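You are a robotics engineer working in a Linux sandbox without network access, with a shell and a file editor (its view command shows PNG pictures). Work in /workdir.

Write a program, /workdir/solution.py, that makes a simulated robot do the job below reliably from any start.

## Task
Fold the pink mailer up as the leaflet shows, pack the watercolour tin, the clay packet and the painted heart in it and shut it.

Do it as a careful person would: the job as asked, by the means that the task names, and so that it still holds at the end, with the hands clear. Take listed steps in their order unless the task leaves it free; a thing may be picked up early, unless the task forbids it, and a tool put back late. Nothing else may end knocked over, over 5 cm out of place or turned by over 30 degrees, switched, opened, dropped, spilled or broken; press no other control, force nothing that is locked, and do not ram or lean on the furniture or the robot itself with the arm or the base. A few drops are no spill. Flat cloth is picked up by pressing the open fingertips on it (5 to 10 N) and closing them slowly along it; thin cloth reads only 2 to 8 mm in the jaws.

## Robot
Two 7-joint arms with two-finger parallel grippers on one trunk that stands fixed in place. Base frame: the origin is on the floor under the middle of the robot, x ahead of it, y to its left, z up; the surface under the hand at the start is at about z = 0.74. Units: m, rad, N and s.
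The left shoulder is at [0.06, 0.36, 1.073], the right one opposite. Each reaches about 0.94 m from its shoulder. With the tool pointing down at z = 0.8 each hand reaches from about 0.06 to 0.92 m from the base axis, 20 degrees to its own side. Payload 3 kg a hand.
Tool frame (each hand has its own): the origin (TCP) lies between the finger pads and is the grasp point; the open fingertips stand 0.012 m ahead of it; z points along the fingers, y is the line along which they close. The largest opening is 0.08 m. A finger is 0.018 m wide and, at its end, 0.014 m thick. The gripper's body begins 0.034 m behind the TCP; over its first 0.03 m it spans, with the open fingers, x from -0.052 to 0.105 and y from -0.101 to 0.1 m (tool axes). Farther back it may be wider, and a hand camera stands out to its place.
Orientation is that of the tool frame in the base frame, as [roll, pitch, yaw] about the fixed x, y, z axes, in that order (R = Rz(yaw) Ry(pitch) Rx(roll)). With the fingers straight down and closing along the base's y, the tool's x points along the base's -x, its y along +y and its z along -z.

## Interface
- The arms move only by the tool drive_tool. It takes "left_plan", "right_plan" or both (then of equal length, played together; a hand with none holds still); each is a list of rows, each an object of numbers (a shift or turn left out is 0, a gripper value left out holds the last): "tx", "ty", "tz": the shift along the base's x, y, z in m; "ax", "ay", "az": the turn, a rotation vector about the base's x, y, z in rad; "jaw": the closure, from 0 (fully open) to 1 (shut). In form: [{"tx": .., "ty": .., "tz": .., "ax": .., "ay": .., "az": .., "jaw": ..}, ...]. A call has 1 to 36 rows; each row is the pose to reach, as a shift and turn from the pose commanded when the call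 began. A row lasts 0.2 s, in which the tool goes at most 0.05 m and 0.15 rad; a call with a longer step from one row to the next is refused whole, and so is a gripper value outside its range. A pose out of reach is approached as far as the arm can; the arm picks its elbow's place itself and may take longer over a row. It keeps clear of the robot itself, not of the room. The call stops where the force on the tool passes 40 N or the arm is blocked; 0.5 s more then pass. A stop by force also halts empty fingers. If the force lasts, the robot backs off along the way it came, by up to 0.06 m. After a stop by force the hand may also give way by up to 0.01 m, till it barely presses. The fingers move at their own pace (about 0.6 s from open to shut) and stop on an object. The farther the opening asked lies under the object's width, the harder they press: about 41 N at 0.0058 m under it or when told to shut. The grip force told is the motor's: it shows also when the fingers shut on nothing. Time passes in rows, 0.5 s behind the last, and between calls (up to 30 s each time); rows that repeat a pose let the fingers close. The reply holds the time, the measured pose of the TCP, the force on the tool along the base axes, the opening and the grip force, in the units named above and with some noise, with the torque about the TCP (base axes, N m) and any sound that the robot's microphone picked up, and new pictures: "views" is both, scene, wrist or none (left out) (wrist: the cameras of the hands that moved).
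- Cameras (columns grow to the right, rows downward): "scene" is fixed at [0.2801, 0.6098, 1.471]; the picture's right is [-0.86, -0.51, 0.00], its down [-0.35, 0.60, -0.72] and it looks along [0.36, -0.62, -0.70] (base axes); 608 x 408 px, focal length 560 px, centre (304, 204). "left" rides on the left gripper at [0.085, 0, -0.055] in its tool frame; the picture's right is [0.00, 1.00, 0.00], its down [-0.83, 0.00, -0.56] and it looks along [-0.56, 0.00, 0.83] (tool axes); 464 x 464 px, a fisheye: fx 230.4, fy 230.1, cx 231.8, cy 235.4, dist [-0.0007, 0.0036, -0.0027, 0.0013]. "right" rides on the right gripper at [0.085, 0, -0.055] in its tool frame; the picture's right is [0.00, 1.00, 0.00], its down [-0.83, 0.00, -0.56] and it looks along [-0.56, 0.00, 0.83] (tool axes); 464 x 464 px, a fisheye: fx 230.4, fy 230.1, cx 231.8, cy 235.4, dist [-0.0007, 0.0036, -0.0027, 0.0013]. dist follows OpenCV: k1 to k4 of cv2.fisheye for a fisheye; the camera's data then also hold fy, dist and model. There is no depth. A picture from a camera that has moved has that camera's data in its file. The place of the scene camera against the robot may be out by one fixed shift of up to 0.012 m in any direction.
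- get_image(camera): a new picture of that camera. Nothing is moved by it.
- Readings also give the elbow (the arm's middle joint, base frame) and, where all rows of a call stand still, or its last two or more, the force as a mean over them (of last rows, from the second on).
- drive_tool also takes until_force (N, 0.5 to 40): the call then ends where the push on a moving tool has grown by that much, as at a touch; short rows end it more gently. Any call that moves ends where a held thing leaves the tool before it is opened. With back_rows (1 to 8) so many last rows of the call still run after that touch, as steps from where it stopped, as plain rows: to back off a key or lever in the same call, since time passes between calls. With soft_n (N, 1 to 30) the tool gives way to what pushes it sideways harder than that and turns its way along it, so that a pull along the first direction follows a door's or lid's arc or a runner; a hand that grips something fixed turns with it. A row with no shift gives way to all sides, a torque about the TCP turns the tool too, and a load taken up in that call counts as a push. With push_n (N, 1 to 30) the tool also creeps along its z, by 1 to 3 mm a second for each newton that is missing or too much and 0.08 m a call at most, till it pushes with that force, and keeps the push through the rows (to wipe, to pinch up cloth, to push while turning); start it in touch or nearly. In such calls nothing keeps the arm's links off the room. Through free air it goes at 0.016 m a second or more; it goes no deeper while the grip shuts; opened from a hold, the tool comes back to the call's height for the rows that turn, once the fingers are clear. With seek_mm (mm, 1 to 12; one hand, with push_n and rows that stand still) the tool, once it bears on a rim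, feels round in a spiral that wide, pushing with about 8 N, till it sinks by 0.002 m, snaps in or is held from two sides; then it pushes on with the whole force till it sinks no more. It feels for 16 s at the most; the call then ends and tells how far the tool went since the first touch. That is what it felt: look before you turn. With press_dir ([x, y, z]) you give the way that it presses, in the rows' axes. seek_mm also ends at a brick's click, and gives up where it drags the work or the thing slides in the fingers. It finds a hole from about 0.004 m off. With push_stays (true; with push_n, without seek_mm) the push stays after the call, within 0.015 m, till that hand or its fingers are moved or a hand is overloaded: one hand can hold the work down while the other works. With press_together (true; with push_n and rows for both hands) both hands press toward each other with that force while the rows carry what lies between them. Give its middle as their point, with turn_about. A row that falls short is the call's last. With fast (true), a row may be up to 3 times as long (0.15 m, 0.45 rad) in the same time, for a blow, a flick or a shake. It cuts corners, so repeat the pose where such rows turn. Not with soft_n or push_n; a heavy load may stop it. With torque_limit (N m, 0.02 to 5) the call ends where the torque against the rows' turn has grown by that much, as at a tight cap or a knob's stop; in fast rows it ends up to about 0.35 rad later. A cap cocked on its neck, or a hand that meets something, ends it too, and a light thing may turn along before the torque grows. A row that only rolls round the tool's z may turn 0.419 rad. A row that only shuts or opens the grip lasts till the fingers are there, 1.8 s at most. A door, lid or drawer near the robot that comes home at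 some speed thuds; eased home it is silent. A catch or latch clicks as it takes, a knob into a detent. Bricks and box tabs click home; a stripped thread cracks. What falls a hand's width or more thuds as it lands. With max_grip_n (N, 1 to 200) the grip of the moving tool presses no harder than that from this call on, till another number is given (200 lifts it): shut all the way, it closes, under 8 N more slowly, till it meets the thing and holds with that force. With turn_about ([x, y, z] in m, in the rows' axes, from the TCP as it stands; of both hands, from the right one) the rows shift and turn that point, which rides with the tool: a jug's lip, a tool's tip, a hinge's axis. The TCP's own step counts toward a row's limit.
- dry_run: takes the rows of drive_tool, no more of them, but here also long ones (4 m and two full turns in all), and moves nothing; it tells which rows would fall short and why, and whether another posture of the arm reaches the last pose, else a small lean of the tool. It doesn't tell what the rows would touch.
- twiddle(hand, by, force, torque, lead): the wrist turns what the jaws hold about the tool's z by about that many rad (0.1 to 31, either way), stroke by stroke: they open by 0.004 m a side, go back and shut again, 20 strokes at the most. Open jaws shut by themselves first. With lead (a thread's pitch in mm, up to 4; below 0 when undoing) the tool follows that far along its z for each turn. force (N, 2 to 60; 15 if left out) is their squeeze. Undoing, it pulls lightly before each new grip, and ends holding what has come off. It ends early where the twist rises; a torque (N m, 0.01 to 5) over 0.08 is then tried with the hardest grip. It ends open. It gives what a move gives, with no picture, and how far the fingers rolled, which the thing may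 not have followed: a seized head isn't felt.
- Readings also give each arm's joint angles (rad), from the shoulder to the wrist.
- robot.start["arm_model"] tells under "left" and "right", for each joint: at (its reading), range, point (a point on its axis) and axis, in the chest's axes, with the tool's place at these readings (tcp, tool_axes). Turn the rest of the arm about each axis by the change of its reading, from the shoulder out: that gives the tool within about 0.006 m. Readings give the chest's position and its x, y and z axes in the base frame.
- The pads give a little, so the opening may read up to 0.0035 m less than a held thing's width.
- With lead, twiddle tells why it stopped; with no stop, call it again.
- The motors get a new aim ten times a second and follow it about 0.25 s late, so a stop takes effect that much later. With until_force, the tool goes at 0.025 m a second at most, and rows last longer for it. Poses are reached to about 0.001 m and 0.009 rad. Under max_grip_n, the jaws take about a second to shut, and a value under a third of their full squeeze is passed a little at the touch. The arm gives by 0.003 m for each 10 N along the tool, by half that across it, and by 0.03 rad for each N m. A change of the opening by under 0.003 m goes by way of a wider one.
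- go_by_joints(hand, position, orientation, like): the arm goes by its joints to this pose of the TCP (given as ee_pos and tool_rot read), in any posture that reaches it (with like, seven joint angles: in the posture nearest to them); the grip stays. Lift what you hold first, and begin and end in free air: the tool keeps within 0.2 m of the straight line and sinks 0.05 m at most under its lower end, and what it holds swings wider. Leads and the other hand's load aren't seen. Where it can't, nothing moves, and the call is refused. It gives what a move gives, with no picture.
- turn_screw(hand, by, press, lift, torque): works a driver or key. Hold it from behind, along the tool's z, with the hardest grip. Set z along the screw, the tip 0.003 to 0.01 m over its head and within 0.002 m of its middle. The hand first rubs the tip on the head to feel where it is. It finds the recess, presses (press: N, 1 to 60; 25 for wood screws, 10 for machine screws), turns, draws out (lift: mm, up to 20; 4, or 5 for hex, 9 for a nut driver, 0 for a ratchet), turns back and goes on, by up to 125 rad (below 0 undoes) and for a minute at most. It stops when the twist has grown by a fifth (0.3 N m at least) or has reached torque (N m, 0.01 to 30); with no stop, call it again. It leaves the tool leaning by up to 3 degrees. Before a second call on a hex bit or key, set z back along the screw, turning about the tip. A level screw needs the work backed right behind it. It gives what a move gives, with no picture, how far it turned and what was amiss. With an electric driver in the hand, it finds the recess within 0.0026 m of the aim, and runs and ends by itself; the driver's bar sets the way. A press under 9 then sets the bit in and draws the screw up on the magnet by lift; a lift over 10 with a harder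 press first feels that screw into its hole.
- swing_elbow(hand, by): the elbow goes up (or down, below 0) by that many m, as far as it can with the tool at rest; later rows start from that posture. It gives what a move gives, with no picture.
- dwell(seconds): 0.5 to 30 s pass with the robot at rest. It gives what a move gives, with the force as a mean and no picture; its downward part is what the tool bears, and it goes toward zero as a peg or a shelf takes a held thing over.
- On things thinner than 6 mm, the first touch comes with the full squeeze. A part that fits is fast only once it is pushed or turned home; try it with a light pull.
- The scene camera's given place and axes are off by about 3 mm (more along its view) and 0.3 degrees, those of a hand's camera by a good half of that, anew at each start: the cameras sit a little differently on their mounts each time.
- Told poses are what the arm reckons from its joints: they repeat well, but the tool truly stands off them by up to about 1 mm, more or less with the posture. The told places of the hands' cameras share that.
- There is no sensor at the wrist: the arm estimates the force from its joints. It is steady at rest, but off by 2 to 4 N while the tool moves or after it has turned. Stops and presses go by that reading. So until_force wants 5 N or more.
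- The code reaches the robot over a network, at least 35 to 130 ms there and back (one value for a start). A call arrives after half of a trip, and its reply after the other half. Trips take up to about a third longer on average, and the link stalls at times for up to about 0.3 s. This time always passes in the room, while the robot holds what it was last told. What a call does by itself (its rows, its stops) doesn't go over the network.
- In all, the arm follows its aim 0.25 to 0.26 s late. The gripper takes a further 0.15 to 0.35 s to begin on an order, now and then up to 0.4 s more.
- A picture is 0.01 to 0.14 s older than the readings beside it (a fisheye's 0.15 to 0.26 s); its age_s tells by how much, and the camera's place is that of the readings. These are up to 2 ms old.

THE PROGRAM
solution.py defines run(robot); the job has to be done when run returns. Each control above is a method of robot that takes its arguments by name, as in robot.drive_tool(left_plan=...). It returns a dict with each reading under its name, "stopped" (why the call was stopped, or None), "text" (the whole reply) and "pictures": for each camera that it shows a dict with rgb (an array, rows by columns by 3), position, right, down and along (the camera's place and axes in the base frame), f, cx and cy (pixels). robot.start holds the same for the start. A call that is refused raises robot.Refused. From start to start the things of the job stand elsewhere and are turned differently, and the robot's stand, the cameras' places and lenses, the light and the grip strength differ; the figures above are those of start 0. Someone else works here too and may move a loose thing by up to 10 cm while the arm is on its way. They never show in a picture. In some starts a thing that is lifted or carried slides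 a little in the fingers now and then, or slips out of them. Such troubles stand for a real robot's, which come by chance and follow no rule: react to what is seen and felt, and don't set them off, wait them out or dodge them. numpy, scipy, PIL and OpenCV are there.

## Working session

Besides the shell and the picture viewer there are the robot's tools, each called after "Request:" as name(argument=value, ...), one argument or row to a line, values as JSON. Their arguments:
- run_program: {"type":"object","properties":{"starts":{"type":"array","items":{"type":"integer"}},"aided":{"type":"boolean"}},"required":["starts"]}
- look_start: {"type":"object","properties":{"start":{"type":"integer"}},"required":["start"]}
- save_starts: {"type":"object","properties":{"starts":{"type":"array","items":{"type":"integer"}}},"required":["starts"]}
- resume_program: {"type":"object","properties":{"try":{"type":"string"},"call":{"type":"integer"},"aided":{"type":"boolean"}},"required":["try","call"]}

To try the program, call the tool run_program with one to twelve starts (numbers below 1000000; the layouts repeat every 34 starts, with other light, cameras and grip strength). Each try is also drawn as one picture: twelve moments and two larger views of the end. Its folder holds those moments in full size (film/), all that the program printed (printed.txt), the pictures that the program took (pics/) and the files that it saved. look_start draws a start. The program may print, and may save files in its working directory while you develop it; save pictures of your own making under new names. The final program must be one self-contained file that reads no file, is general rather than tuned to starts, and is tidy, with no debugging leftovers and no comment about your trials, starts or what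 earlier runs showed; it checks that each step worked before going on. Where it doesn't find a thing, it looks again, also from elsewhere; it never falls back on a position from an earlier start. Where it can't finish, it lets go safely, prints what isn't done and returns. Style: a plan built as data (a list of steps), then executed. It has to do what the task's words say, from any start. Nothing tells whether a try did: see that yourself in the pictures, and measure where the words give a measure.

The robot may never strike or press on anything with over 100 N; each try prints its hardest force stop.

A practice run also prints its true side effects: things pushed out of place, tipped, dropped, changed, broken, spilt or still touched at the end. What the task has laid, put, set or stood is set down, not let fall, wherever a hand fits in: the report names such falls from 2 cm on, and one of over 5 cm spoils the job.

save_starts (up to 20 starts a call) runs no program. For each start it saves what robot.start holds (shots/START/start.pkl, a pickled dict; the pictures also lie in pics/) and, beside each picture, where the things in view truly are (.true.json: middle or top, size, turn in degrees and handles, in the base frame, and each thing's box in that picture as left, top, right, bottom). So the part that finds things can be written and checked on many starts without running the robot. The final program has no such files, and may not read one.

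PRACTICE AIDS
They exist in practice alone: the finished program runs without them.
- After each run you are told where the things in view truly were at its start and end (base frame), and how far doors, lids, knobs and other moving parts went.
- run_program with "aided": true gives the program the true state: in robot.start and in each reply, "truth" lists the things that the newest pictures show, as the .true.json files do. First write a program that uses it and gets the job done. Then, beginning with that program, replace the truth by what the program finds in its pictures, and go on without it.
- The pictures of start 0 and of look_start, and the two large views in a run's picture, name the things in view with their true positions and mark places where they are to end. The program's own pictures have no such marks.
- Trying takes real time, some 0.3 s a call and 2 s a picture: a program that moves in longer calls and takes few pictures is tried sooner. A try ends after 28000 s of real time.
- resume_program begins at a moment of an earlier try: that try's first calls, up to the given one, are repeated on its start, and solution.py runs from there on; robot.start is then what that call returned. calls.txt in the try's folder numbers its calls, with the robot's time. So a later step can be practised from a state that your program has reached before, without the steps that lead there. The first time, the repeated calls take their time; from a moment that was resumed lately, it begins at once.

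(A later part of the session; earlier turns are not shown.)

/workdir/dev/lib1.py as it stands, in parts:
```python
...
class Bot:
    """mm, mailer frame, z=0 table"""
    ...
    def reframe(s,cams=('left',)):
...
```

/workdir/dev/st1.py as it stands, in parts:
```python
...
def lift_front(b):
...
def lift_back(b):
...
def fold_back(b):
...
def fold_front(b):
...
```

```bash
cd /workdir; ls; ls dev runs; cat dev/lib1.py
```

```text
dev
pics
runs
shots
solution.py
start0
dev:
cam.py
last.sh
lib0.py
lib1.py
mont.py
replica.py
rr.py
s1.pkl
st1.py

runs:
003_start0
004_start0
005_start0
006_start0
007_start0
008_start0
009_start0
010_start0
011_start0
import numpy as np, cv2, json, pickle, os, time
from scipy.spatial.transform import Rotation as Rot
np.set_printoptions(precision=1, suppress=True, linewidth=200)
DOWN=np.diag([-1.,1,-1]); HANDS=('left','right'); TIP=np.array([0,0,12.])
def rot(ax,deg): return Rot.from_euler(ax,deg,degrees=True).as_matrix()
def sind(a): return np.sin(np.radians(a))
def cosd(a): return np.cos(np.radians(a))
def att(yaw=0,lean=0,toward=0):
    """yaw 0: camera to -x. lean: body leans toward azimuth"""
    return Rot.from_rotvec(np.radians(lean)*np.array([-sind(toward),cosd(toward),0])).as_matrix()@rot('z',yaw)@DOWN
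def P(p,R,jaw=None,at=TIP):
    return (np.array(p,float)-R@np.array(at,float),R,jaw)
SHORT={'back wall':'BW','front wall':'FW','left outer wall':'LO','right outer wall':'RO','left wall top':'LT','right wall top':'RT','left inner wall':'LI','right inner wall':'RI','left front ear':'LFE','right front ear':'RFE','left back ear':'LBE','right back ear':'RBE','lid':'LID','tuck flap':'TK','left lid wing':'LW','right lid wing':'RW'}
class Bot:
    """mm, mailer frame, z=0 table"""
    def __init__(s,robot,frame=None):
        s.r=robot; s.last=robot.start; s.cmd={}
        if 'left_ee_pos' not in s.last: s.last=robot.dwell(seconds=0.5)
        s.o=np.array([563.,75,740]); s.F=np.eye(3)
        if frame is not None: s.o=np.array([frame[0],frame[1],740.]); s.F=rot('z',frame[2])
        for h in HANDS: s.sync(h)
    def world(s,h): return np.array(s.last[h+'_ee_pos'])*1000,Rot.from_euler('xyz',s.last[h+'_tool_rot']).as_matrix()
    def sync(s,h): s.cmd[h]=s.world(h)
    def tip(s,h,cmd=False,at=TIP):
        p,R=s.cmd[h] if cmd else s.world(h); return s.F.T@(p+R@np.array(at,float)-s.o)
    def R(s,h): return s.F.T@s.cmd[h][1]
    def rel(s,h,d,jaw=None): return P(s.tip(h,True)+d,s.R(h),jaw)
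    def move(s,left=None,right=None,v=40,w=0.13,tag='',free=False,**kw):
        ways={h:(x if isinstance(x,list) else [x]) for h,x in zip(HANDS,(left,right)) if x is not None}
        m=max(map(len,ways.values())); cur=dict(s.cmd); rows={h:[] for h in ways}
        for k in range(m):
            seg={};n=1
            for h,wy in ways.items():
                p,R,j=wy[min(k,len(wy)-1)]; p=s.o+s.F@p; R=s.F@R
                rv=Rot.from_matrix(R@cur[h][1].T).as_rotvec(); seg[h]=(p,R,j,rv)
                n=max(n,int(np.ceil(max(np.linalg.norm(p-cur[h][0])/v,np.linalg.norm(rv)/w))))
            for h,(p,R,j,rv) in seg.items():
                for i in range(1,n+1): rows[h].append((cur[h][0]+(p-cur[h][0])*i/n,Rot.from_rotvec(rv*i/n).as_matrix()@cur[h][1],j))
                cur[h]=(p,R)
        N=len(next(iter(rows.values())))
        for a in range(0,N,36):
            plans={}
            for h in ways:
                pl=[]
                for p,R,j in rows[h][a:a+36]:
                    r=dict(zip(('tx','ty','tz','ax','ay','az'),map(float,np.r_[(p-s.cmd[h][0])/1000,Rot.from_matrix(R@s.cmd[h][1].T).as_rotvec()])))
                    if j is not None: r['jaw']=float(1-j/80)
                    pl.append(r)
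                plans[h+'_plan']=pl; s.cmd[h]=(p,R)
            s.last=s.r.drive_tool(**plans,**(kw if a+36>=N else {k:x for k,x in kw.items() if k!='views'}))
            extra=[l for l in s.last['text'].split('\n') if not l.startswith(('left_','right_','chest','clock','left joints allow','right joints allow'))]
            if extra: print('   !!',tag,extra)
            if s.last['stopped']:
                for h in ways: s.sync(h)
                break
            for h in ways:
                e=np.linalg.norm(s.world(h)[0]-s.cmd[h][0]); ea=Rot.from_matrix(s.world(h)[1]@s.cmd[h][1].T).magnitude()
                if e>12 or ea>0.08: print('   !! off',tag,h,e,ea); s.sync(h)
                elif free: s.sync(h)
        if tag: s.show(tag,ways); s.truth()
        return s.last
    def reframe(s,cams=('left',)):
        s.truth(cams); m=s.T.get('pink mailer')
        E=[];Y=[]
        for n,p,a in (('front wall',(-54,0),90),('back wall',(54,0),-90),('left outer wall',(0,88.2),0),('right outer wall',(0,-88.2),180)):
            t=s.T.get('pink mailer '+n)
            if t: Y.append((np.degrees(np.arctan2(t['axis'][1],t['axis'][0]))-a+180)%360-180); E.append((np.array(t['pivot'][:2])*1000,p))
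        if not Y: print('   no frame'); return
        s.F=rot('z',np.mean(Y))
        if m: E.append((np.array(m['centre'][:2])*1000,(0,0)))
        s.o[:2]=np.mean([q-s.F[:2,:2]@p for q,p in E],0); print('     frame',s.o[:2],round(np.mean(Y),1))
    def show(s,tag,hs=HANDS):
        if os.environ.get('REPLICA'): s.r.snap(tag)
        print(f"{tag} t={s.last['clock']}",*[f"| {h[0]} e{s.tip(h)-s.tip(h,True)} F{(s.F.T@s.last[h+'_force']).round().astype(int)} g{s.last[h+'_finger_gap']*1000:.1f}" for h in hs])
    def truth(s,cams=(),r=None):
        r=r or s.last
        for c in cams: r=s.r.get_image(camera=c)
        T={t['name']:t for t in r.get('truth',[])}; s.T=T
        s.A={SHORT[n[12:]]:t['now'] for n,t in T.items() if 'now' in t and n[12:] in SHORT}
        m=T.get('pink mailer',{})
        old=s.__dict__.setdefault('old',{}); ch=[k for k in SHORT.values() if k in s.A and abs(s.A[k]-old.get(k,0))>1.2]; old.update({k:s.A[k] for k in ch})
        d=np.r_[s.F.T@(np.array(m['centre'])*1000-s.o)-[0,0,1.5],m['yaw']+90-np.degrees(np.arctan2(s.F[1,0],s.F[0,0])),m['tilt']] if m else np.zeros(5)
        if ch or abs(d).max()>1.2: print('     T',d.round().astype(int) if abs(d).max()>1.2 else '',' '.join(f'{k}={s.A[k]:.0f}' for k in ch))
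import builtins
def print(*a,**k):
    if os.environ.get('REPLICA'): builtins.print(*a,**k); return
    with open('log.txt','a') as f: builtins.print(*a,**k,file=f)
```

```bash
cd /workdir/dev; cat st1.py; cat rr.py; cat last.sh; cat mont.py
```

```text
BACKF=[-8.7,0,12]; CAMF=[8.7,0,12]
def hold(b,h,x,y,R,top=70,z0=6.5):
    b.move(**{h:[P([x,y,top],R,80),P([x,y,14],R,80)]},free=True)
    b.move(**{h:P([x,y,z0-10],R)},v=4)
def unhold(b,h,z=70):
    b.move(**{h:b.rel(h,[0,0,14])},v=5); b.move(**{h:b.rel(h,[0,0,z])},free=True)
def lift_front(b):
    Y=0;G=26
    b.move(left=P([-122,Y,50],DOWN,G,BACKF),free=True)
    hold(b,'right',65,-35,att(-90,38,-90),z0=9)
    b.move(left=P([-122,Y,5],DOWN,G,BACKF),v=15)
    b.move(left=[P([-121,Y,-1],DOWN,G,BACKF),P([-112.5,Y,-1],DOWN,G,BACKF)],v=2,tag='fw press'); b.truth(['left'])
    def arc(a,r): return P([-54-r*cosd(a)-1.5*sind(a),Y,1.5+r*sind(a)-1.5*cosd(a)],DOWN,G,BACKF)
    b.move(left=[arc(a,58.5) for a in range(4,31,4)],v=5,tag='fw28')
    b.move(left=[arc(a,58.5) for a in range(32,49,4)],v=5,tag='fw48')
    b.move(left=[arc(a,58.5) for a in range(52,73,4)],v=5,tag='fw72')
    b.move(left=[b.rel('left',[-8,0,12]),b.rel('left',[-20,60,60])],v=15,tag='fw rel')
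    unhold(b,'right')
def lift_back(b):
    def RL(l=0): return rot('y',-l)@att(18.8)
    b.move(left=[P([-50,200,130],RL(),0,CAMF),P([217,97,60],RL(),0,CAMF)],right=[P([20,-130,90],att(-45,20,-110),80),P([-25,-10,70],att(0,15,180),80)],free=True)
    hold(b,'right',-25,-10,att(0,15,180))
    b.move(left=P([217,97,6],RL(),0,CAMF),v=15)
    b.move(left=[P([215,97,-1],RL(),0,CAMF),P([205.5,97,-1],RL(),0,CAMF)],v=2,tag='bw press'); b.truth(['right'])
    def arc(a,r): return P([54+r*cosd(a)+1.5*sind(a),97,1.5+r*sind(a)-1.5*cosd(a)],RL(.45*a),0,CAMF)
    b.move(left=[arc(a,151.5) for a in range(3,31,3)],v=9,tag='bw30')
    b.move(left=[arc(a,151.5) for a in range(33,55,3)],v=9,tag='bw54')
    b.move(left=[b.rel('left',[15,10,10]),b.rel('left',[15,130,30])],v=20,tag='bw rel')
    def arc(a,y=130):
        R=att(90,np.interp(a,[15,50],[47,60]),90)
        return P([54+128*cosd(a)+1.5*sind(a),y,1.5+128*sind(a)-1.5*cosd(a)],R,0,[9,18,-12])
    b.move(left=[P([190,190,100],att(90,47,90),0),arc(14,165)],free=True)
    b.move(left=arc(14),v=8,tag='under')
    for a0,a1 in((20,60),(65,105)):
        b.move(left=[arc(a) for a in range(a0,a1+1,5)],v=15,tag=f'bw{a1}')
    b.move(left=[arc(a) for a in range(95,34,-10)]+[arc(35,180),P([150,200,160],att(60,30,90),0)],v=30,tag='bw rel2')
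    unhold(b,'right')
def fold_back(b):
    b.move(right=P([-20,-150,90],att(45,15,-135),80))
    hold(b,'right',0,-175,att(90,15,-90))
    def pt(x,z,l=0,y=30): return P([x,y,z],att(0,l,180),0,CAMF)
    def arc(a,r=203): return pt(54+r*cosd(a)+1.5*sind(a),1.5+r*sind(a)-1.5*cosd(a))
    def edge(a): return pt(54+226*cosd(a)+2,226*sind(a)-25,np.interp(a,[40,80],[12,0]))
    b.move(left=[pt(170,230,12,120),pt(235,205,15),pt(256,135,15)],free=True,tag='behind')
    b.move(left=[edge(a) for a in range(40,91,5)],v=20,tag='bw90')
    b.move(left=[arc(a) for a in range(95,136,5)],v=20,tag='bw135')
    b.move(left=[arc(a) for a in range(140,176,5)]+[arc(178.5)],v=20,tag='bw178'); b.truth(['scene','right'])
    b.last=b.r.dwell(seconds=8)
    b.move(left=[arc(a) for a in range(170,89,-10)]+[edge(80),edge(70),pt(130,260),pt(0,260,0,200)],v=40,tag='bw rel'); b.truth(['scene','right'])
def fold_front(b):
    Y=30
    def pt(x,z,l=0): return P([x,Y,z],att(0,l,180),0,BACKF)
    def arc(a,r=48): return pt(-54-r*cosd(a)-1.5*sind(a),1.5+r*sind(a)-1.5*cosd(a),(a-90)*.15)
    b.move(left=[P([-120,120,200],DOWN,0),pt(-125,70)],free=True); b.reframe(['left'])
    b.move(left=pt(-122,10),v=20)
    b.move(left=[pt(-112,10),pt(-98,18),pt(-75,32),arc(90)],v=8,tag='fw90')
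    b.move(left=[arc(a) for a in range(95,171,5)]+[arc(173)],v=8,tag='fw173'); b.truth(['scene','right'])
    b.move(left=[arc(a) for a in range(160,89,-10)]+[pt(-90,50),pt(-100,100)],v=15,tag='fw rel'); b.truth(['scene','right'])
import os,sys,time;os.environ['REPLICA']='1'
from replica import *
def setup(files,state=None,frame=(563,75,0),**k):
    G={}
    for f in ['lib1.py']+files: exec(open(f).read(),G)
    s=Sim(frame,**k)
    if state: s.load(state)
    b=G['Bot'](s,frame); b.reframe(); return G,s,b
EXT=[(563,75,0),(504,108,-12),(580,110,2),(580,260,4),(556,313,-8),(523,320,9),(510,267,11)]
def kin(files,fs,frames=EXT):
    for fr in frames:
        import io,contextlib
        o=io.StringIO()
        with contextlib.redirect_stdout(o):
            G,s,b=setup(files,frame=fr,kin=True)
            for f in fs: print('!!>'+f); exec(f,G,{'b':b})
        print(fr,' '.join(l.strip()[2:].replace("['C ","[").replace("']","]") for l in o.getvalue().split('\n') if '!!' in l))
#!/bin/bash
d=$(ls -d /workdir/runs/*|sort -V|tail -1); date +%H:%M; echo $d; cat $d/log.txt; ls $d/pics/ | grep png | tr '\n' ' ' | sed 's/.png//g'
import sys,cv2,numpy as np
def mont(out,files,cols=3,scale=1.0,flip=False):
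    a=[]
    for f in files:
        i=cv2.imread(f)
        if flip and i.shape[0]==i.shape[1]: i=i[::-1,::-1].copy()
        i=cv2.resize(i,None,fx=scale,fy=scale,interpolation=cv2.INTER_CUBIC if scale>1 else cv2.INTER_AREA)
        cv2.putText(i,f.split('/')[-1][:-4],(4,16),0,0.55,(0,255,255),2); a.append(i)
    H=max(i.shape[0] for i in a);W=max(i.shape[1] for i in a)
    a=[cv2.copyMakeBorder(i,0,H-i.shape[0],0,W-i.shape[1],0) for i in a]
    while len(a)%cols:a.append(a[0]*0)
    cv2.imwrite(out,np.vstack([np.hstack(a[i:i+cols]) for i in range(0,len(a),cols)]))
if __name__=='__main__':
    mont('/workdir/pics/z.png',sys.argv[4:],int(sys.argv[1]),float(sys.argv[2]),int(sys.argv[3]))
```

```bash
cd /workdir/dev; cat replica.py; cat cam.py
```

```text
"""Own rough model (from measurements) of blank + floating hands, with the robot's call interface."""
import numpy as np, mujoco, cv2, pickle, itertools
from scipy.spatial.transform import Rotation as Rot
from scipy.spatial import ConvexHull
from scipy.optimize import least_squares
def sym(h): return h+[(x,-y) for x,y in h[::-1]]
PAN=[('base',None,None,None,sym([(-54,88),(54,88)]),0),
 ('front wall','base',(-54,0),(0,1,0),sym([(-116.5,85),(-54,85)]),170),
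 ('back wall','base',(54,0),(0,-1,0),sym([(54,85),(117,85)]),170),
 ('lid','back wall',(117,0),(0,-1,0),sym([(117,77),(222,77)]),154),
 ('tuck flap','lid',(222,0),(0,-1,0),sym([(222,71),(264,71),(275,66),(280,55)]),142)]
for s,n in((1,'left'),(-1,'right')):
    m=lambda L:[(x,s*y) for x,y in L]; ax=(s,0,0)
    ear=[(56.5,85),(56.5,131),(60,134.5),(99,134.5),(113,110),(115,85)]
    PAN+=[(n+' front ear','front wall',(-86,85*s),ax,m([(-x,y) for x,y in ear]),58),(n+' back ear','back wall',(86,85*s),ax,m(ear),58),
     (n+' lid wing','lid',(168,77*s),ax,m([(119.5,77),(130,100),(150,118),(166,130),(198,130),(216,77)]),97),
     (n+' outer wall','base',(0,88.2*s),ax,m([(-54,88.2),(54,88.2),(54,151.2),(-54,151.2)]),108),
     (n+' wall top',n+' outer wall',(0,151.2*s),ax,m([(-51,151.2),(51,151.2),(51,158.1),(-51,158.1)]),102),
     (n+' inner wall',n+' wall top',(0,158.1*s),ax,m([(-51,158.1),(51,158.1),(48.5,219),(-48.5,219)]),102)]
def box(x,y,z): return list(itertools.product(x,y,z))
def cyl(r,z): return [(r*np.cos(a),r*np.sin(a),k) for a in np.arange(12)*np.pi/6 for k in z]
HAND={'body':box((-16,16),(-100,100),(-34,))+box((-22,22),(-102,102),(-70,))+box((-23,23),(-92,92),(-112,))+cyl(32,(-95,-105)),
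 'bbox':box((-52,-29),(-17,17),(-44,-80)),'cam':[(x,y,z) for x,z in((75,-62),(94,-47),(110,-69),(91,-84)) for y in(-14,14)],
 'rod':box((28,),(-5,5),(-88,-99))+box((85,),(-5,5),(-66,-77)),'l7':cyl(45,(-103,-160)),'l6':cyl(50,(-160,-285))}
FING={'f':box((-8.75,8.75),(9,14),(12.2,))+box((-9,9),(9,15),(-7,))+box((-10.4,10.4),(20,26),(-22,))+box((-10.5,10.5),(0,26),(-41,)),'pad':box((-8.5,8.5),(0,9.5),(-6,11.4))}
def vs(v): return ' '.join(f'{x/1000:.5f}' for x in np.ravel(v))
class Refused(Exception): pass
ARM=pickle.load(open('/workdir/shots/0/start.pkl','rb'))['arm_model']
for a in ARM.values():
    for k in ('point','axis','at','range','tool_axes'): a[k]=np.array(a[k],float)
def fk(h,q):
    a=ARM[h];R=np.eye(3);t=np.array([0,0,1.073]);pts=[];ax=[]
    for i in range(7):
        p=a['point'][i];pts.append(R@p+t);ax.append(R@a['axis'][i]);Q=cv2.Rodrigues(a['axis'][i]*(q[i]-a['at'][i]))[0];t=t+R@(p-Q@p);R=R@Q
    return R@a['tcp']+t,R@a['tool_axes'].T,np.array(pts),np.array(ax)
def ik(h,p,R,q):
    lo,hi=ARM[h]['range'].T;q=q.copy()
    for it in range(25):
        pp,RR,pts,ax=fk(h,q);e=np.r_[p-pp,.3*cv2.Rodrigues(R@RR.T)[0].ravel()]
        if np.linalg.norm(e)<3e-4 and it>1: break
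        J=np.r_[np.cross(ax,pp-pts).T,.3*ax.T];Ji=J.T@np.linalg.inv(J@J.T+2e-4*np.eye(6))
        n=.1*(np.maximum(lo+.3-q,0)-np.maximum(q-hi+.3,0));n[2]-=.02*q[2]
        q=np.clip(q+np.clip(Ji@e+(n-Ji@J@n)*(it<6),-.2,.2),lo,hi)
    return q,np.linalg.norm(e)
def balls(h,q):
    p,R,P,A=fk(h,q);z=R[:,2];w=P[5];f=(P[3]-w)/np.linalg.norm(P[3]-w);g=A[4]*np.sign(A[4]@f)
    caps=[(p-.135*z,p-.245*z,.05),(w-.005*A[5],w+.075*A[5],.058),(w+.085*A[5],w+.07*A[5]+.15*g,.04),(w+.17*g,w+.36*g,.062),(P[3]-.05*A[3],P[3]+.05*A[3],.07)]
    return np.array([[*(a+(b-a)*t),r] for a,b,r in caps for t in np.linspace(0,1,6)])
def hull_pts(V):
    V=np.array(V,float)/1000;H=ConvexHull(V);return np.unique(np.round(np.concatenate([V[H.simplices[:,i]]*t+V[H.simplices[:,i-1]]*(1-t) for i in range(3) for t in np.linspace(0,1,9)]),3),axis=0),np.unique(H.equations.round(4),axis=0)
HP={n:hull_pts(v) for n,v in HAND.items()};ALLP=np.concatenate([v[0] for v in HP.values()])
def clearance(q,cmd):
    B={h:balls(h,q[h]) for h in q};L,Rr=B['left'],B['right'];W={h:ALLP@cmd[h][1].T+cmd[h][0] for h in q}
    arm=(np.linalg.norm(L[:,None,:3]-Rr[None,:,:3],axis=2)-L[:,3,None]-Rr[None,:,3]).min();hand=1
    for h,o in(('left','right'),('right','left')):
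        arm=min(arm,(np.linalg.norm(W[h][::5,None]-B[o][None,:18,:3],axis=2)-B[o][:18,3]).min())
        X=(W[h]-cmd[o][0])@cmd[o][1];hand=min(hand,*[(X@e[:,:3].T+e[:,3]).max(1).min() for _,e in HP.values()])
    return arm*1000,hand*1000,min(min(W[h][:,2].min(),(B[h][:,2]-B[h][:,3]).min()) for h in q)*1000-740
class Sim:
    Refused=Refused
    def __init__(s,frame=(563,75,0),mu=0.45,My=0.8,kin=False):
        s.My=My;s.kin=kin;A=[];s.verts={}
        def geom(n,v,**k):
            A.append(f'<mesh name="{n}" vertex="{vs(v)}"/>');s.verts[n]=np.array(v,float)/1000
            return f'<geom name="{n}" type="mesh" mesh="{n}" '+' '.join(f'{a}="{b}"' for a,b in k.items())+'/>'
        def body(P,pp):
            n,_,piv,ax,poly,L=P;piv=np.array(piv or(0,0),float)
            g=geom(n,[(x-piv[0],y-piv[1],z) for x,y in poly for z in(-1.45,1.45)],density=165)
            head=f'<body name="{n}" pos="{vs([*(piv-pp),0])}"><joint name="{n}" axis="{ax[0]} {ax[1]} {ax[2]}" damping="{L*2e-5}" armature="2e-5" range="-178 178"/>' if ax else f'<body name="base" pos="{vs([frame[0],frame[1],741.5])}" euler="0 0 {frame[2]}"><freejoint/>'
            return head+g+''.join(body(c,piv) for c in PAN if c[1]==n)+'</body>'
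        W=body(PAN[0],0);s.cmd={'left':(np.array([.58,frame[1]/1000+.05,1.02]),np.diag([-1.,1,-1])),'right':(np.array([.52,frame[1]/1000-.4,1.03]),np.diag([-1.,1,-1]))};act='';eq=''
        for h in s.cmd:
            k=h[0].upper()
            W+=f'<body name="{h}" gravcomp="1" pos="{vs(s.cmd[h][0]*1000)}" quat="0 0 1 0"><joint type="free" name="{h}"/><inertial pos="0 0 0" mass="1" diaginertia=".01 .01 .01"/>'+''.join(geom(k+'.'+n,v) for n,v in HAND.items())
            for sg in(1,-1):
                W+=f'<body name="{h}{sg}" gravcomp="1"><inertial pos="0 0 0" mass=".05" diaginertia="1e-5 1e-5 1e-5"/><joint name="{h}{sg}" type="slide" axis="0 {sg} 0" damping="100" armature="1"/>'+''.join(geom(f'{k}.{n}{"+" if sg>0 else "-"}',np.array(v)*[1,sg,1],friction=1.0 if n=='pad' else mu) for n,v in FING.items())+'</body>'
            W+='</body>';eq+=f'<joint joint1="{h}1" joint2="{h}-1" solref="0.003 1"/>';act+=f'<exclude body1="{h}1" body2="{h}-1"/>'
        s.m=m=mujoco.MjModel.from_xml_string(f'<mujoco><option timestep="0.001" integrator="implicitfast" cone="elliptic" impratio="30"/><default><geom friction="{mu}" solref="0.003 1" solimp="0.97 0.995 0.0005"/></default><asset>{"".join(A)}</asset><worldbody><geom name="table" type="plane" size="2 2 1" pos="0 0 .74"/>{W}</worldbody><equality>{eq}</equality><contact>{act}</contact></mujoco>')
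        s.d=mujoco.MjData(m);s.names=[p[0] for p in PAN[1:]];s.qi=np.array([m.joint(n).qposadr[0] for n in s.names]);s.vi=np.array([m.joint(n).dofadr[0] for n in s.names])
        s.L=np.array([p[5] for p in PAN[1:]])/1000;s.mx=np.full(16,np.radians(12));s.jaw={h:0. for h in s.cmd};s.gap={h:.08 for h in s.cmd};s.grip={h:35. for h in s.cmd};s.lock=np.zeros(16,bool)
        for h in s.cmd:
            for sg in(1,-1): s.d.joint(f'{h}{sg}').qpos[0]=.04
        s.q={h:np.array(ARM[h]['at']) for h in s.cmd};s.frames=[];s.con={}
        mujoco.mj_forward(m,s.d);s.start=s.reply()
    def save(s,f): pickle.dump((s.d.qpos.copy(),s.d.time,s.mx,s.jaw,s.gap,s.lock,s.cmd,s.q),open(f,'wb'))
    def load(s,f):
        s.d.qpos[:],s.d.time,s.mx,s.jaw,s.gap,s.lock,s.cmd,s.q=pickle.load(open(f,'rb'));mujoco.mj_forward(s.m,s.d);s.start=s.reply()
    def run(s,to,T):
        if s.kin:
            for h in to: s.d.joint(h).qpos[:]=np.r_[to[h][0],Rot.from_matrix(to[h][1]).as_quat(scalar_first=True)]
            s.cmd=dict(to);s.d.time+=T;mujoco.mj_kinematics(s.m,s.d);return
        m,d=s.m,s.d;n=int(T*500);a=dict(s.cmd);rv={h:cv2.Rodrigues(to[h][1]@a[h][1].T)[0].ravel() for h in a}
        H=[(h,m.body(h).id,m.joint(h).dofadr[0],m.joint(h+'1').qposadr[0],m.joint(h+'1').dofadr[0]) for h in a]
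        for i in range(1,n+1):
            for h,b,v,jq,jv in H:
                p=a[h][0]+(to[h][0]-a[h][0])*i/n;R=cv2.Rodrigues(rv[h]*i/n)[0]@a[h][1];Rb=d.xmat[b].reshape(3,3)
                d.qfrc_applied[v:v+3]=2500*(p-d.xpos[b])-90*(d.qvel[v:v+3]-(to[h][0]-a[h][0])/T)
                d.qfrc_applied[v+3:v+6]=35*cv2.Rodrigues(Rb.T@R)[0].ravel()-1*(d.qvel[v+3:v+6]-Rb.T@rv[h]/T)
                s.gap[h]+=np.clip(.08*(1-s.jaw[h])-(.004 if s.jaw[h]==1 else 0)-s.gap[h],-2.7e-4,2.7e-4)
                d.qfrc_applied[jv:jv+2]=np.clip(7000*(s.gap[h]-2*d.qpos[jq]),-s.grip[h],40)+max(0,-d.qpos[jq])*1e5
            th=d.qpos[s.qi];s.mx=np.maximum(s.mx,th);r=.58*(s.mx-np.radians(12))
            d.qfrc_applied[s.vi]=-s.My*s.L*np.clip((th-r)/(s.mx-r),-1,1)
            for k in(7,13):
                if not s.lock[k] and abs(th[k]-1.571)<.1 and abs(th[k:k+3].sum()-4.712)<.05: s.lock[k:k+3]=True;s.con['CLICK']=0
            d.qfrc_applied[s.vi[s.lock]]=-1.*(th[s.lock]-np.pi/2)
            mujoco.mj_step(m,d,2)
            if i%20==0:
                f=np.zeros(6);c={}
                for j in range(d.ncon):
                    g=sorted(m.geom(x).name for x in d.contact[j].geom)
                    if '.' in g[0]+g[1]: mujoco.mj_contactForce(m,d,j,f);k='>'.join(g);c[k]=c.get(k,0)+f[0]
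                for k in c: s.con[k]=max(s.con.get(k,0),c[k])
        s.cmd=dict(to)
    def drive_tool(s,left_plan=None,right_plan=None,max_grip_n=None,**k):
        a=dict(s.cmd);pl={h:p for h,p in(('left',left_plan),('right',right_plan)) if p};N=len(next(iter(pl.values())))
        for i in range(N):
            to=dict(a)
            for h,p in pl.items():
                r=p[i];to[h]=(a[h][0]+[r.get(x,0) for x in('tx','ty','tz')],Rot.from_rotvec([r.get(x,0) for x in('ax','ay','az')]).as_matrix()@a[h][1]);s.jaw[h]=r.get('jaw',s.jaw[h])
                if max_grip_n: s.grip[h]=min(35,max_grip_n)
                assert np.linalg.norm(to[h][0]-s.cmd[h][0])<.0501
                s.q[h],e=ik(h,*to[h],s.q[h]);lo,hi=ARM[h]['range'].T;mg=np.minimum(s.q[h]-lo,hi-s.q[h]);mg[3]=min(mg[3],s.q[h][3]-.65)
                if e>.001: s.con['IK '+h]=max(s.con.get('IK '+h,0),e*1000)
                if mg.min()<.08: k=f'lim{mg.argmin()+1} '+h;s.con[k]=min(s.con.get(k,99),mg.min()*100)
            for k,x,lim in zip(('ARM','HAND','LOW'),clearance(s.q,to),(25,10,6)):
                if x<lim: s.con[k]=min(s.con.get(k,99),x)
            s.run(to,.2)
        s.run(s.cmd,.5);return s.reply()
    def dwell(s,seconds): s.run(s.cmd,min(seconds,1));return s.reply()
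    def get_image(s,camera): return s.reply()
    def reply(s):
        d=s.d;r={'stopped':None,'clock':round(d.time,1),'pictures':{},'text':'C '+', '.join(f'{k} {v:.0f}' for k,v in s.con.items()) if s.con else 'clock'};s.con={}
        for h in s.cmd:
            b=d.body(h);r[h+'_ee_pos']=b.xpos.copy();r[h+'_tool_rot']=Rot.from_matrix(b.xmat.reshape(3,3)).as_euler('xyz');r[h+'_force']=2500*(b.xpos-s.cmd[h][0]);r[h+'_finger_gap']=2*d.joint(h+'1').qpos[0];r[h+'_joint angles']=s.q[h]
        R=d.body('base').xmat.reshape(3,3)
        r['truth']=[{'name':'pink mailer','centre':np.round(d.body('base').xpos,4).tolist(),'yaw':round(np.degrees(np.arctan2(R[1,0],R[0,0]))-90,1),'tilt':round(np.degrees(np.arccos(min(1,R[2,2]))))}]+[{'name':'pink mailer '+n,'now':np.degrees(d.qpos[i]),'pivot':d.joint(n).xanchor.tolist(),'axis':d.joint(n).xaxis.tolist()} for n,i in zip(s.names,s.qi)]
        return r
    def snap(s,tag,az=140,el=25):
        s.frames.append((tag,s.d.xpos.copy(),s.d.xmat.copy()))
    def film(s,az=140,el=25,cols=5,S=330,sc=850,sel=None,c=(0,0,.08)):
        ims=[];az,el=np.radians([az,el]);w=np.array([np.cos(az)*np.cos(el),np.sin(az)*np.cos(el),np.sin(el)]);u=np.array([-np.sin(az),np.cos(az),0]);v=np.cross(u,w);C=np.array([u,v,w])
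        o=s.frames[0][1][s.m.body('base').id]+c
        for tag,xp,xm in(s.frames if sel is None else s.frames[sel]):
            im=np.full((S,S,3),(170,150,110),np.uint8);Z=np.full((S,S),-1e9);ID=np.zeros((S,S),int)
            for gi,(n,V) in enumerate(s.verts.items()):
                b=s.m.geom(n).bodyid[0];Q=(V@xm[b].reshape(3,3).T+xp[b]-o)@C.T*sc+[S/2,S/2,0];Hh=ConvexHull(Q)
                col=np.array((170,160,250) if '.' not in n else(70,70,70) if n[2:5] in('pad','cam','rod','bbo') else(240,240,240) if n[0]=='L' else(190,240,200))
                for t,e in zip(Hh.simplices,Hh.equations):
                    if e[2]<.02: continue
                    M=np.zeros((S,S),np.uint8);cv2.fillConvexPoly(M,np.int32(Q[t,:2]*16),1,8,4);y,x=np.nonzero(M);z=np.minimum(-(e[0]*x+e[1]*y+e[3])/e[2],Q[t,2].max());k=z>Z[y,x];y,x=y[k],x[k]
                    Z[y,x]=z[k];im[y,x]=col*(.65+.35*np.clip(e[:3]@[.4,-.6,.69],-.5,1));ID[y,x]=gi+1
            im[1:,1:][(ID[1:,1:]!=ID[:-1,1:])|(ID[1:,1:]!=ID[1:,:-1])]//=2
            cv2.putText(im,tag,(3,14),0,.5,(0,0,0));ims.append(im)
        while len(ims)%cols: ims.append(ims[0]*0)
        cv2.imwrite('/workdir/pics/z.png',np.vstack([np.hstack(ims[i:i+cols]) for i in range(0,len(ims),cols)]))
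import numpy as np,cv2,json
def load(f):
    d=json.load(open(f.replace('.png','.json')));d['rgb']=cv2.imread(f)[...,::-1].copy();return d
def project(pic,P):
    q=(np.asarray(P,float)-pic['position'])@np.array([pic['right'],pic['down'],pic['along']]).T
    if pic.get('model')=='fisheye':
        r=np.hypot(q[...,0],q[...,1])+1e-12;t=np.arctan2(r,q[...,2]);k=pic['dist']
        s=t*(1+k[0]*t**2+k[1]*t**4+k[2]*t**6+k[3]*t**8)/r
    else: s=1/q[...,2]
    return np.stack([pic['cx']+pic['f']*q[...,0]*s,pic['cy']+pic.get('fy',pic['f'])*q[...,1]*s],-1)
def ortho(pic,o,eu,ev,us,vs):
    U,V=np.meshgrid(us,vs);P=np.array(o)+U[...,None]*eu+V[...,None]*ev
    uv=(project(pic,P)-0.5).astype(np.float32)
    return cv2.remap(pic['rgb'],uv[...,0],uv[...,1],cv2.INTER_CUBIC)
def grid(im,us,vs,step=0.02):
    im=im.copy()
    for k in range(-50,50):
        for ax,a in enumerate((us,vs)):
            i=np.argmin(abs(a-k*step))
            if abs(a[i]-k*step)<abs(a[1]-a[0]):
                if ax==0: im[::4,i]=0;cv2.putText(im,str(round(k*step*1000)),(i+1,12),0,0.4,(255,255,0))
                else: im[i,::4]=0;cv2.putText(im,str(round(k*step*1000)),(0,i-2),0,0.4,(255,255,0))
    return im
```

```bash
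cd /workdir/dev; cat lib1.py st1.py - > ../solution.py <<'E'
def run(robot):
    b=Bot(robot); b.reframe(()); lift_front(b); b.reframe(); lift_back(b); b.reframe(['right']); fold_back(b); fold_front(b)
E
```

```text
(no output)
```

Request:
run_program(
  starts=[0],
  aided=true,
)

```text
start 0: the program ran to its end; ended at 106 s after 53 calls; force stops 1, the hardest at 40 N; side effects: gift box right inner is still touched; picture: runs/012_start0/film.png
truly, at the start (base frame, m): pink mailer middle [0.563, 0.075, 0.741], turned -90.0 degrees; watercolour tin middle [0.635, -0.308, 0.754], turned -91.0 degrees; pink mailer inside top [0.567, 0.075, 0.743], turned -90.0 degrees; clay packet middle [0.55, -0.301, 0.754], turned -100.0 degrees; painted heart middle [0.465, -0.294, 0.754], turned -85.0 degrees; pink mailer back wall middle [0.649, 0.075, 0.741], turned to -0.0 degrees (shut 90.0, open 0.0); pink mailer left outer wall middle [0.563, 0.195, 0.741], turned to -0.0 degrees (shut 90.0, open 0.0); pink mailer left back ear middle [0.647, 0.184, 0.741], turned to 0.0 degrees (shut 90.0, open 0.0); pink mailer left wall top middle [0.563, 0.23, 0.741], turned to 0.0 degrees (shut 90.0, open 0.0); pink mailer front wall middle [0.478, 0.075, 0.741], turned to 0.0 degrees (shut 90.0, open 0.0); pink mailer left front ear middle [0.479, 0.184, 0.741], turned to -0.0 degrees (shut 90.0, open 0.0); gift board middle [0.55, -0.301, 0.743], turned -95.0 degrees; pink mailer lid middle [0.732, 0.075, 0.741], turned to -0.0 degrees (shut 90.0, open 0.0); pink mailer left lid wing middle [0.733, 0.175, 0.741], turned to 0.0 degrees (shut 90.0, open 0.0); pink mailer left inner wall middle [0.563, 0.264, 0.741], turned to 0.0 degrees (shut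 90.0, open 0.0); pink mailer right back ear middle [0.647, -0.034, 0.741], turned to 0.0 degrees (shut 90.0, open 0.0)
truly, at the end (base frame, m): pink mailer middle [0.566, 0.077, 0.742], turned -90.0 degrees; pink mailer inside top [0.57, 0.077, 0.743], turned -90.0 degrees; clay packet middle [0.55, -0.301, 0.754], turned -100.0 degrees; painted heart middle [0.465, -0.294, 0.754], turned -85.0 degrees; pink mailer right inner wall middle [0.566, -0.112, 0.741], turned to 0.6 degrees (shut 90.0, open 0.0); pink mailer right wall top middle [0.566, -0.078, 0.741], turned to -0.6 degrees (shut 90.0, open 0.0); pink mailer right outer wall middle [0.566, -0.043, 0.742], turned to -0.0 degrees (shut 90.0, open 0.0); pink mailer right back ear middle [0.625, -0.032, 0.771], turned to -1.3 degrees (shut 90.0, open 0.0); pink mailer right front ear middle [0.482, -0.032, 0.742], turned to 0.0 degrees (shut 90.0, open 0.0); pink mailer front wall middle [0.481, 0.077, 0.742], turned to 0.1 degrees (shut 90.0, open 0.0); pink mailer right lid wing middle [0.607, -0.024, 0.852], turned to 0.1 degrees (shut 90.0, open 0.0); pink mailer left front ear middle [0.482, 0.185, 0.742], turned to 0.2 degrees (shut 90.0, open 0.0); pink mailer tuck flap middle [0.574, 0.077, 0.925], turned to 1.0 degrees (shut 90.0, open 0.0); pink mailer lid middle [0.607, 0.077, 0.852], turned to 31.7 degrees (shut 90.0, open 0.0); pink mailer left lid wing middle [0.603, 0.176, 0.85], turned to 10.2 degrees (shut 90.0, open 0.0); pink mailer left outer wall middle [0.566, 0.197, 0.742], turned to 0.0 degrees (shut 90.0, open 0.0)
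truly, parts that move: pink mailer back wall turns from 90 (shut) to 0 (open) degrees: -0 at the start, -0 to 129.9 on the way, 82.5 at the end; pink mailer left outer wall turns from 90 (shut) to 0 (open) degrees: -0 at the start, -0 to -0 on the way, 0 at the end; pink mailer left back ear turns from 90 (shut) to 0 (open) degrees: 0 at the start, -1.4 to 0 on the way, -1.4 at the end; pink mailer left wall top turns from 90 (shut) to 0 (open) degrees: 0 at the start, 0 to 0 on the way, 0 at the end; pink mailer front wall turns from 90 (shut) to 0 (open) degrees: 0 at the start, 0 to 0.1 on the way, 0.1 at the end; pink mailer left front ear turns from 90 (shut) to 0 (open) degrees: -0 at the start, -0 to 0.2 on the way, 0.2 at the end; pink mailer lid turns from 90 (shut) to 0 (open) degrees: -0 at the start, -1.8 to 56.6 on the way, 31.7 at the end; pink mailer left lid wing turns from 90 (shut) to 0 (open) degrees: 0 at the start, 0 to 26.1 on the way, 10.2 at the end
```

```bash
/workdir/dev/last.sh
```

```text
22:00
/workdir/runs/012_start0
     frame [563.  75.] 0.0
   !! fw press ['stops so far: 1, the hardest at 40 N', 'stopped in row 7 (left hand): the force on the tool passed its limit at 40 N (the readings are from after the stop); the commanded pose is now the measured one']
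fw press t=10.6 | l e[0. 0. 0.] F[0 0 1] g26.3
   !! fw28 ['stops so far: 1, the hardest at 40 N']
fw28 t=13.1 | l e[-0.5  0.6  0.3] F[0 0 0] g26.4
     T [3 0 0 0 0] 
   !! fw48 ['stops so far: 1, the hardest at 40 N']
fw48 t=14.8 | l e[-0.9 -0.3  0. ] F[ 0  1 -1] g26.4
     T [3 0 0 0 0] 
   !! fw72 ['stops so far: 1, the hardest at 40 N']
fw72 t=16.7 | l e[-0.3 -0.3 -0.1] F[-1  0  0] g26.4
     T [3 0 0 0 0] 
   !! fw rel ['stops so far: 1, the hardest at 40 N']
fw rel t=18.8 | l e[-1.2  0.1 -0.3] F[0 0 0] g26.4
     T [3 1 0 0 0] 
   !!  ['stops so far: 1, the hardest at 40 N']
   !!  ['stops so far: 1, the hardest at 40 N']
     T [3 1 0 0 0] 
     frame [566.   75.6] 0.0
   !!  ['stops so far: 1, the hardest at 40 N']
   !!  ['stops so far: 1, the hardest at 40 N']
   !!  ['stops so far: 1, the hardest at 40 N']
   !!  ['stops so far: 1, the hardest at 40 N']
   !! bw press ['stops so far: 1, the hardest at 40 N']
bw press t=32.2 | l e[2.2 2.2 1.6] F[8 4 0] g0.0
   !! bw30 ['stops so far: 1, the hardest at 40 N']
bw30 t=35.2 | l e[0.2 1.8 1.4] F[4 3 1] g0.0
     T  BW=21 LID=13 LW=4
   !! bw54 ['stops so far: 1, the hardest at 40 N']
bw54 t=37.5 | l e[-0.2  1.6  1.9] F[2 2 1] g0.0
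     T  BW=44
   !! bw rel ['stops so far: 1, the hardest at 40 N']
bw rel t=40.0 | l e[-1.   0.   0.6] F[-1 -1  0] g0.0
     T  BW=11
   !!  ['stops so far: 1, the hardest at 40 N']
   !! under ['stops so far: 1, the hardest at 40 N']
under t=45.7 | l e[-0.3 -0.1  0.6] F[ 2  2 -2] g0.0
     T  BW=15 LID=-1 LW=2
   !! bw60 ['stops so far: 1, the hardest at 40 N']
bw60 t=48.2 | l e[-0.5  0.2  0.4] F[ 3  1 -4] g0.0
     T  BW=45 LID=7 LW=26
   !! bw105 ['stops so far: 1, the hardest at 40 N']
bw105 t=50.6 | l e[-0.   0.8  0.1] F[3 1 0] g0.0
     T  BW=94 LW=22
   !! bw rel2 ['stops so far: 1, the hardest at 40 N']
bw rel2 t=54.3 | l e[-0.3  0.3  0.7] F[2 0 0] g0.0
     T [0 1 0 0 0] BW=40 LW=10
   !!  ['stops so far: 1, the hardest at 40 N']
   !!  ['stops so far: 1, the hardest at 40 N']
     T  LID=1
     frame [566.  76.] 0.0
   !!  ['stops so far: 1, the hardest at 40 N']
   !!  ['stops so far: 1, the hardest at 40 N']
   !!  ['stops so far: 1, the hardest at 40 N']
   !! behind ['stops so far: 1, the hardest at 40 N']
behind t=66.8 | l e[0. 0. 0.] F[-1  0  0] g0.0
   !! bw90 ['stops so far: 1, the hardest at 40 N']
bw90 t=69.9 | l e[ 0.2 -0.2 -0.4] F[0 0 0] g0.0
     T  BW=85 LID=6 TK=2
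   !! bw135 ['stops so far: 1, the hardest at 40 N']
bw135 t=73.2 | l e[ 0.5 -0.8 -0.4] F[0 0 1] g0.0
     T  BW=130
   !! bw178 ['stops so far: 1, the hardest at 40 N']
bw178 t=75.6 | l e[ 1.2 -0.1  0.4] F[0 1 3] g0.0
     T  RBE=-5 LID=57 TK=0
   !! bw rel ['stops so far: 1, the hardest at 40 N']
bw rel t=89.4 | l e[ 0.1 -0.3 -0.4] F[-1 -1  0] g0.0
     T  BW=84 RBE=-1 LID=32
   !!  ['stops so far: 1, the hardest at 40 N']
     frame [566.   76.8] 0.0
   !!  ['stops so far: 1, the hardest at 40 N']
   !! fw90 ['stops so far: 1, the hardest at 40 N']
fw90 t=97.1 | l e[1.  0.1 0.8] F[-2  1  0] g0.0
     T  LBE=-1
   !! fw173 ['stops so far: 1, the hardest at 40 N']
fw173 t=101.2 | l e[ 0.5 -0.3  0.6] F[-1  1  0] g0.0
     T  BW=82
   !! fw rel ['stops so far: 1, the hardest at 40 N']
fw rel t=105.3 | l e[ 0.4  0.4 -0.6] F[0 0 0] g0.0
000_left 000_right 000_scene 007_left 016_left 024_right 039_right 050_scene 051_right 055_scene 056_right 058_left 063_scene 064_right 066_scene 067_right 
```

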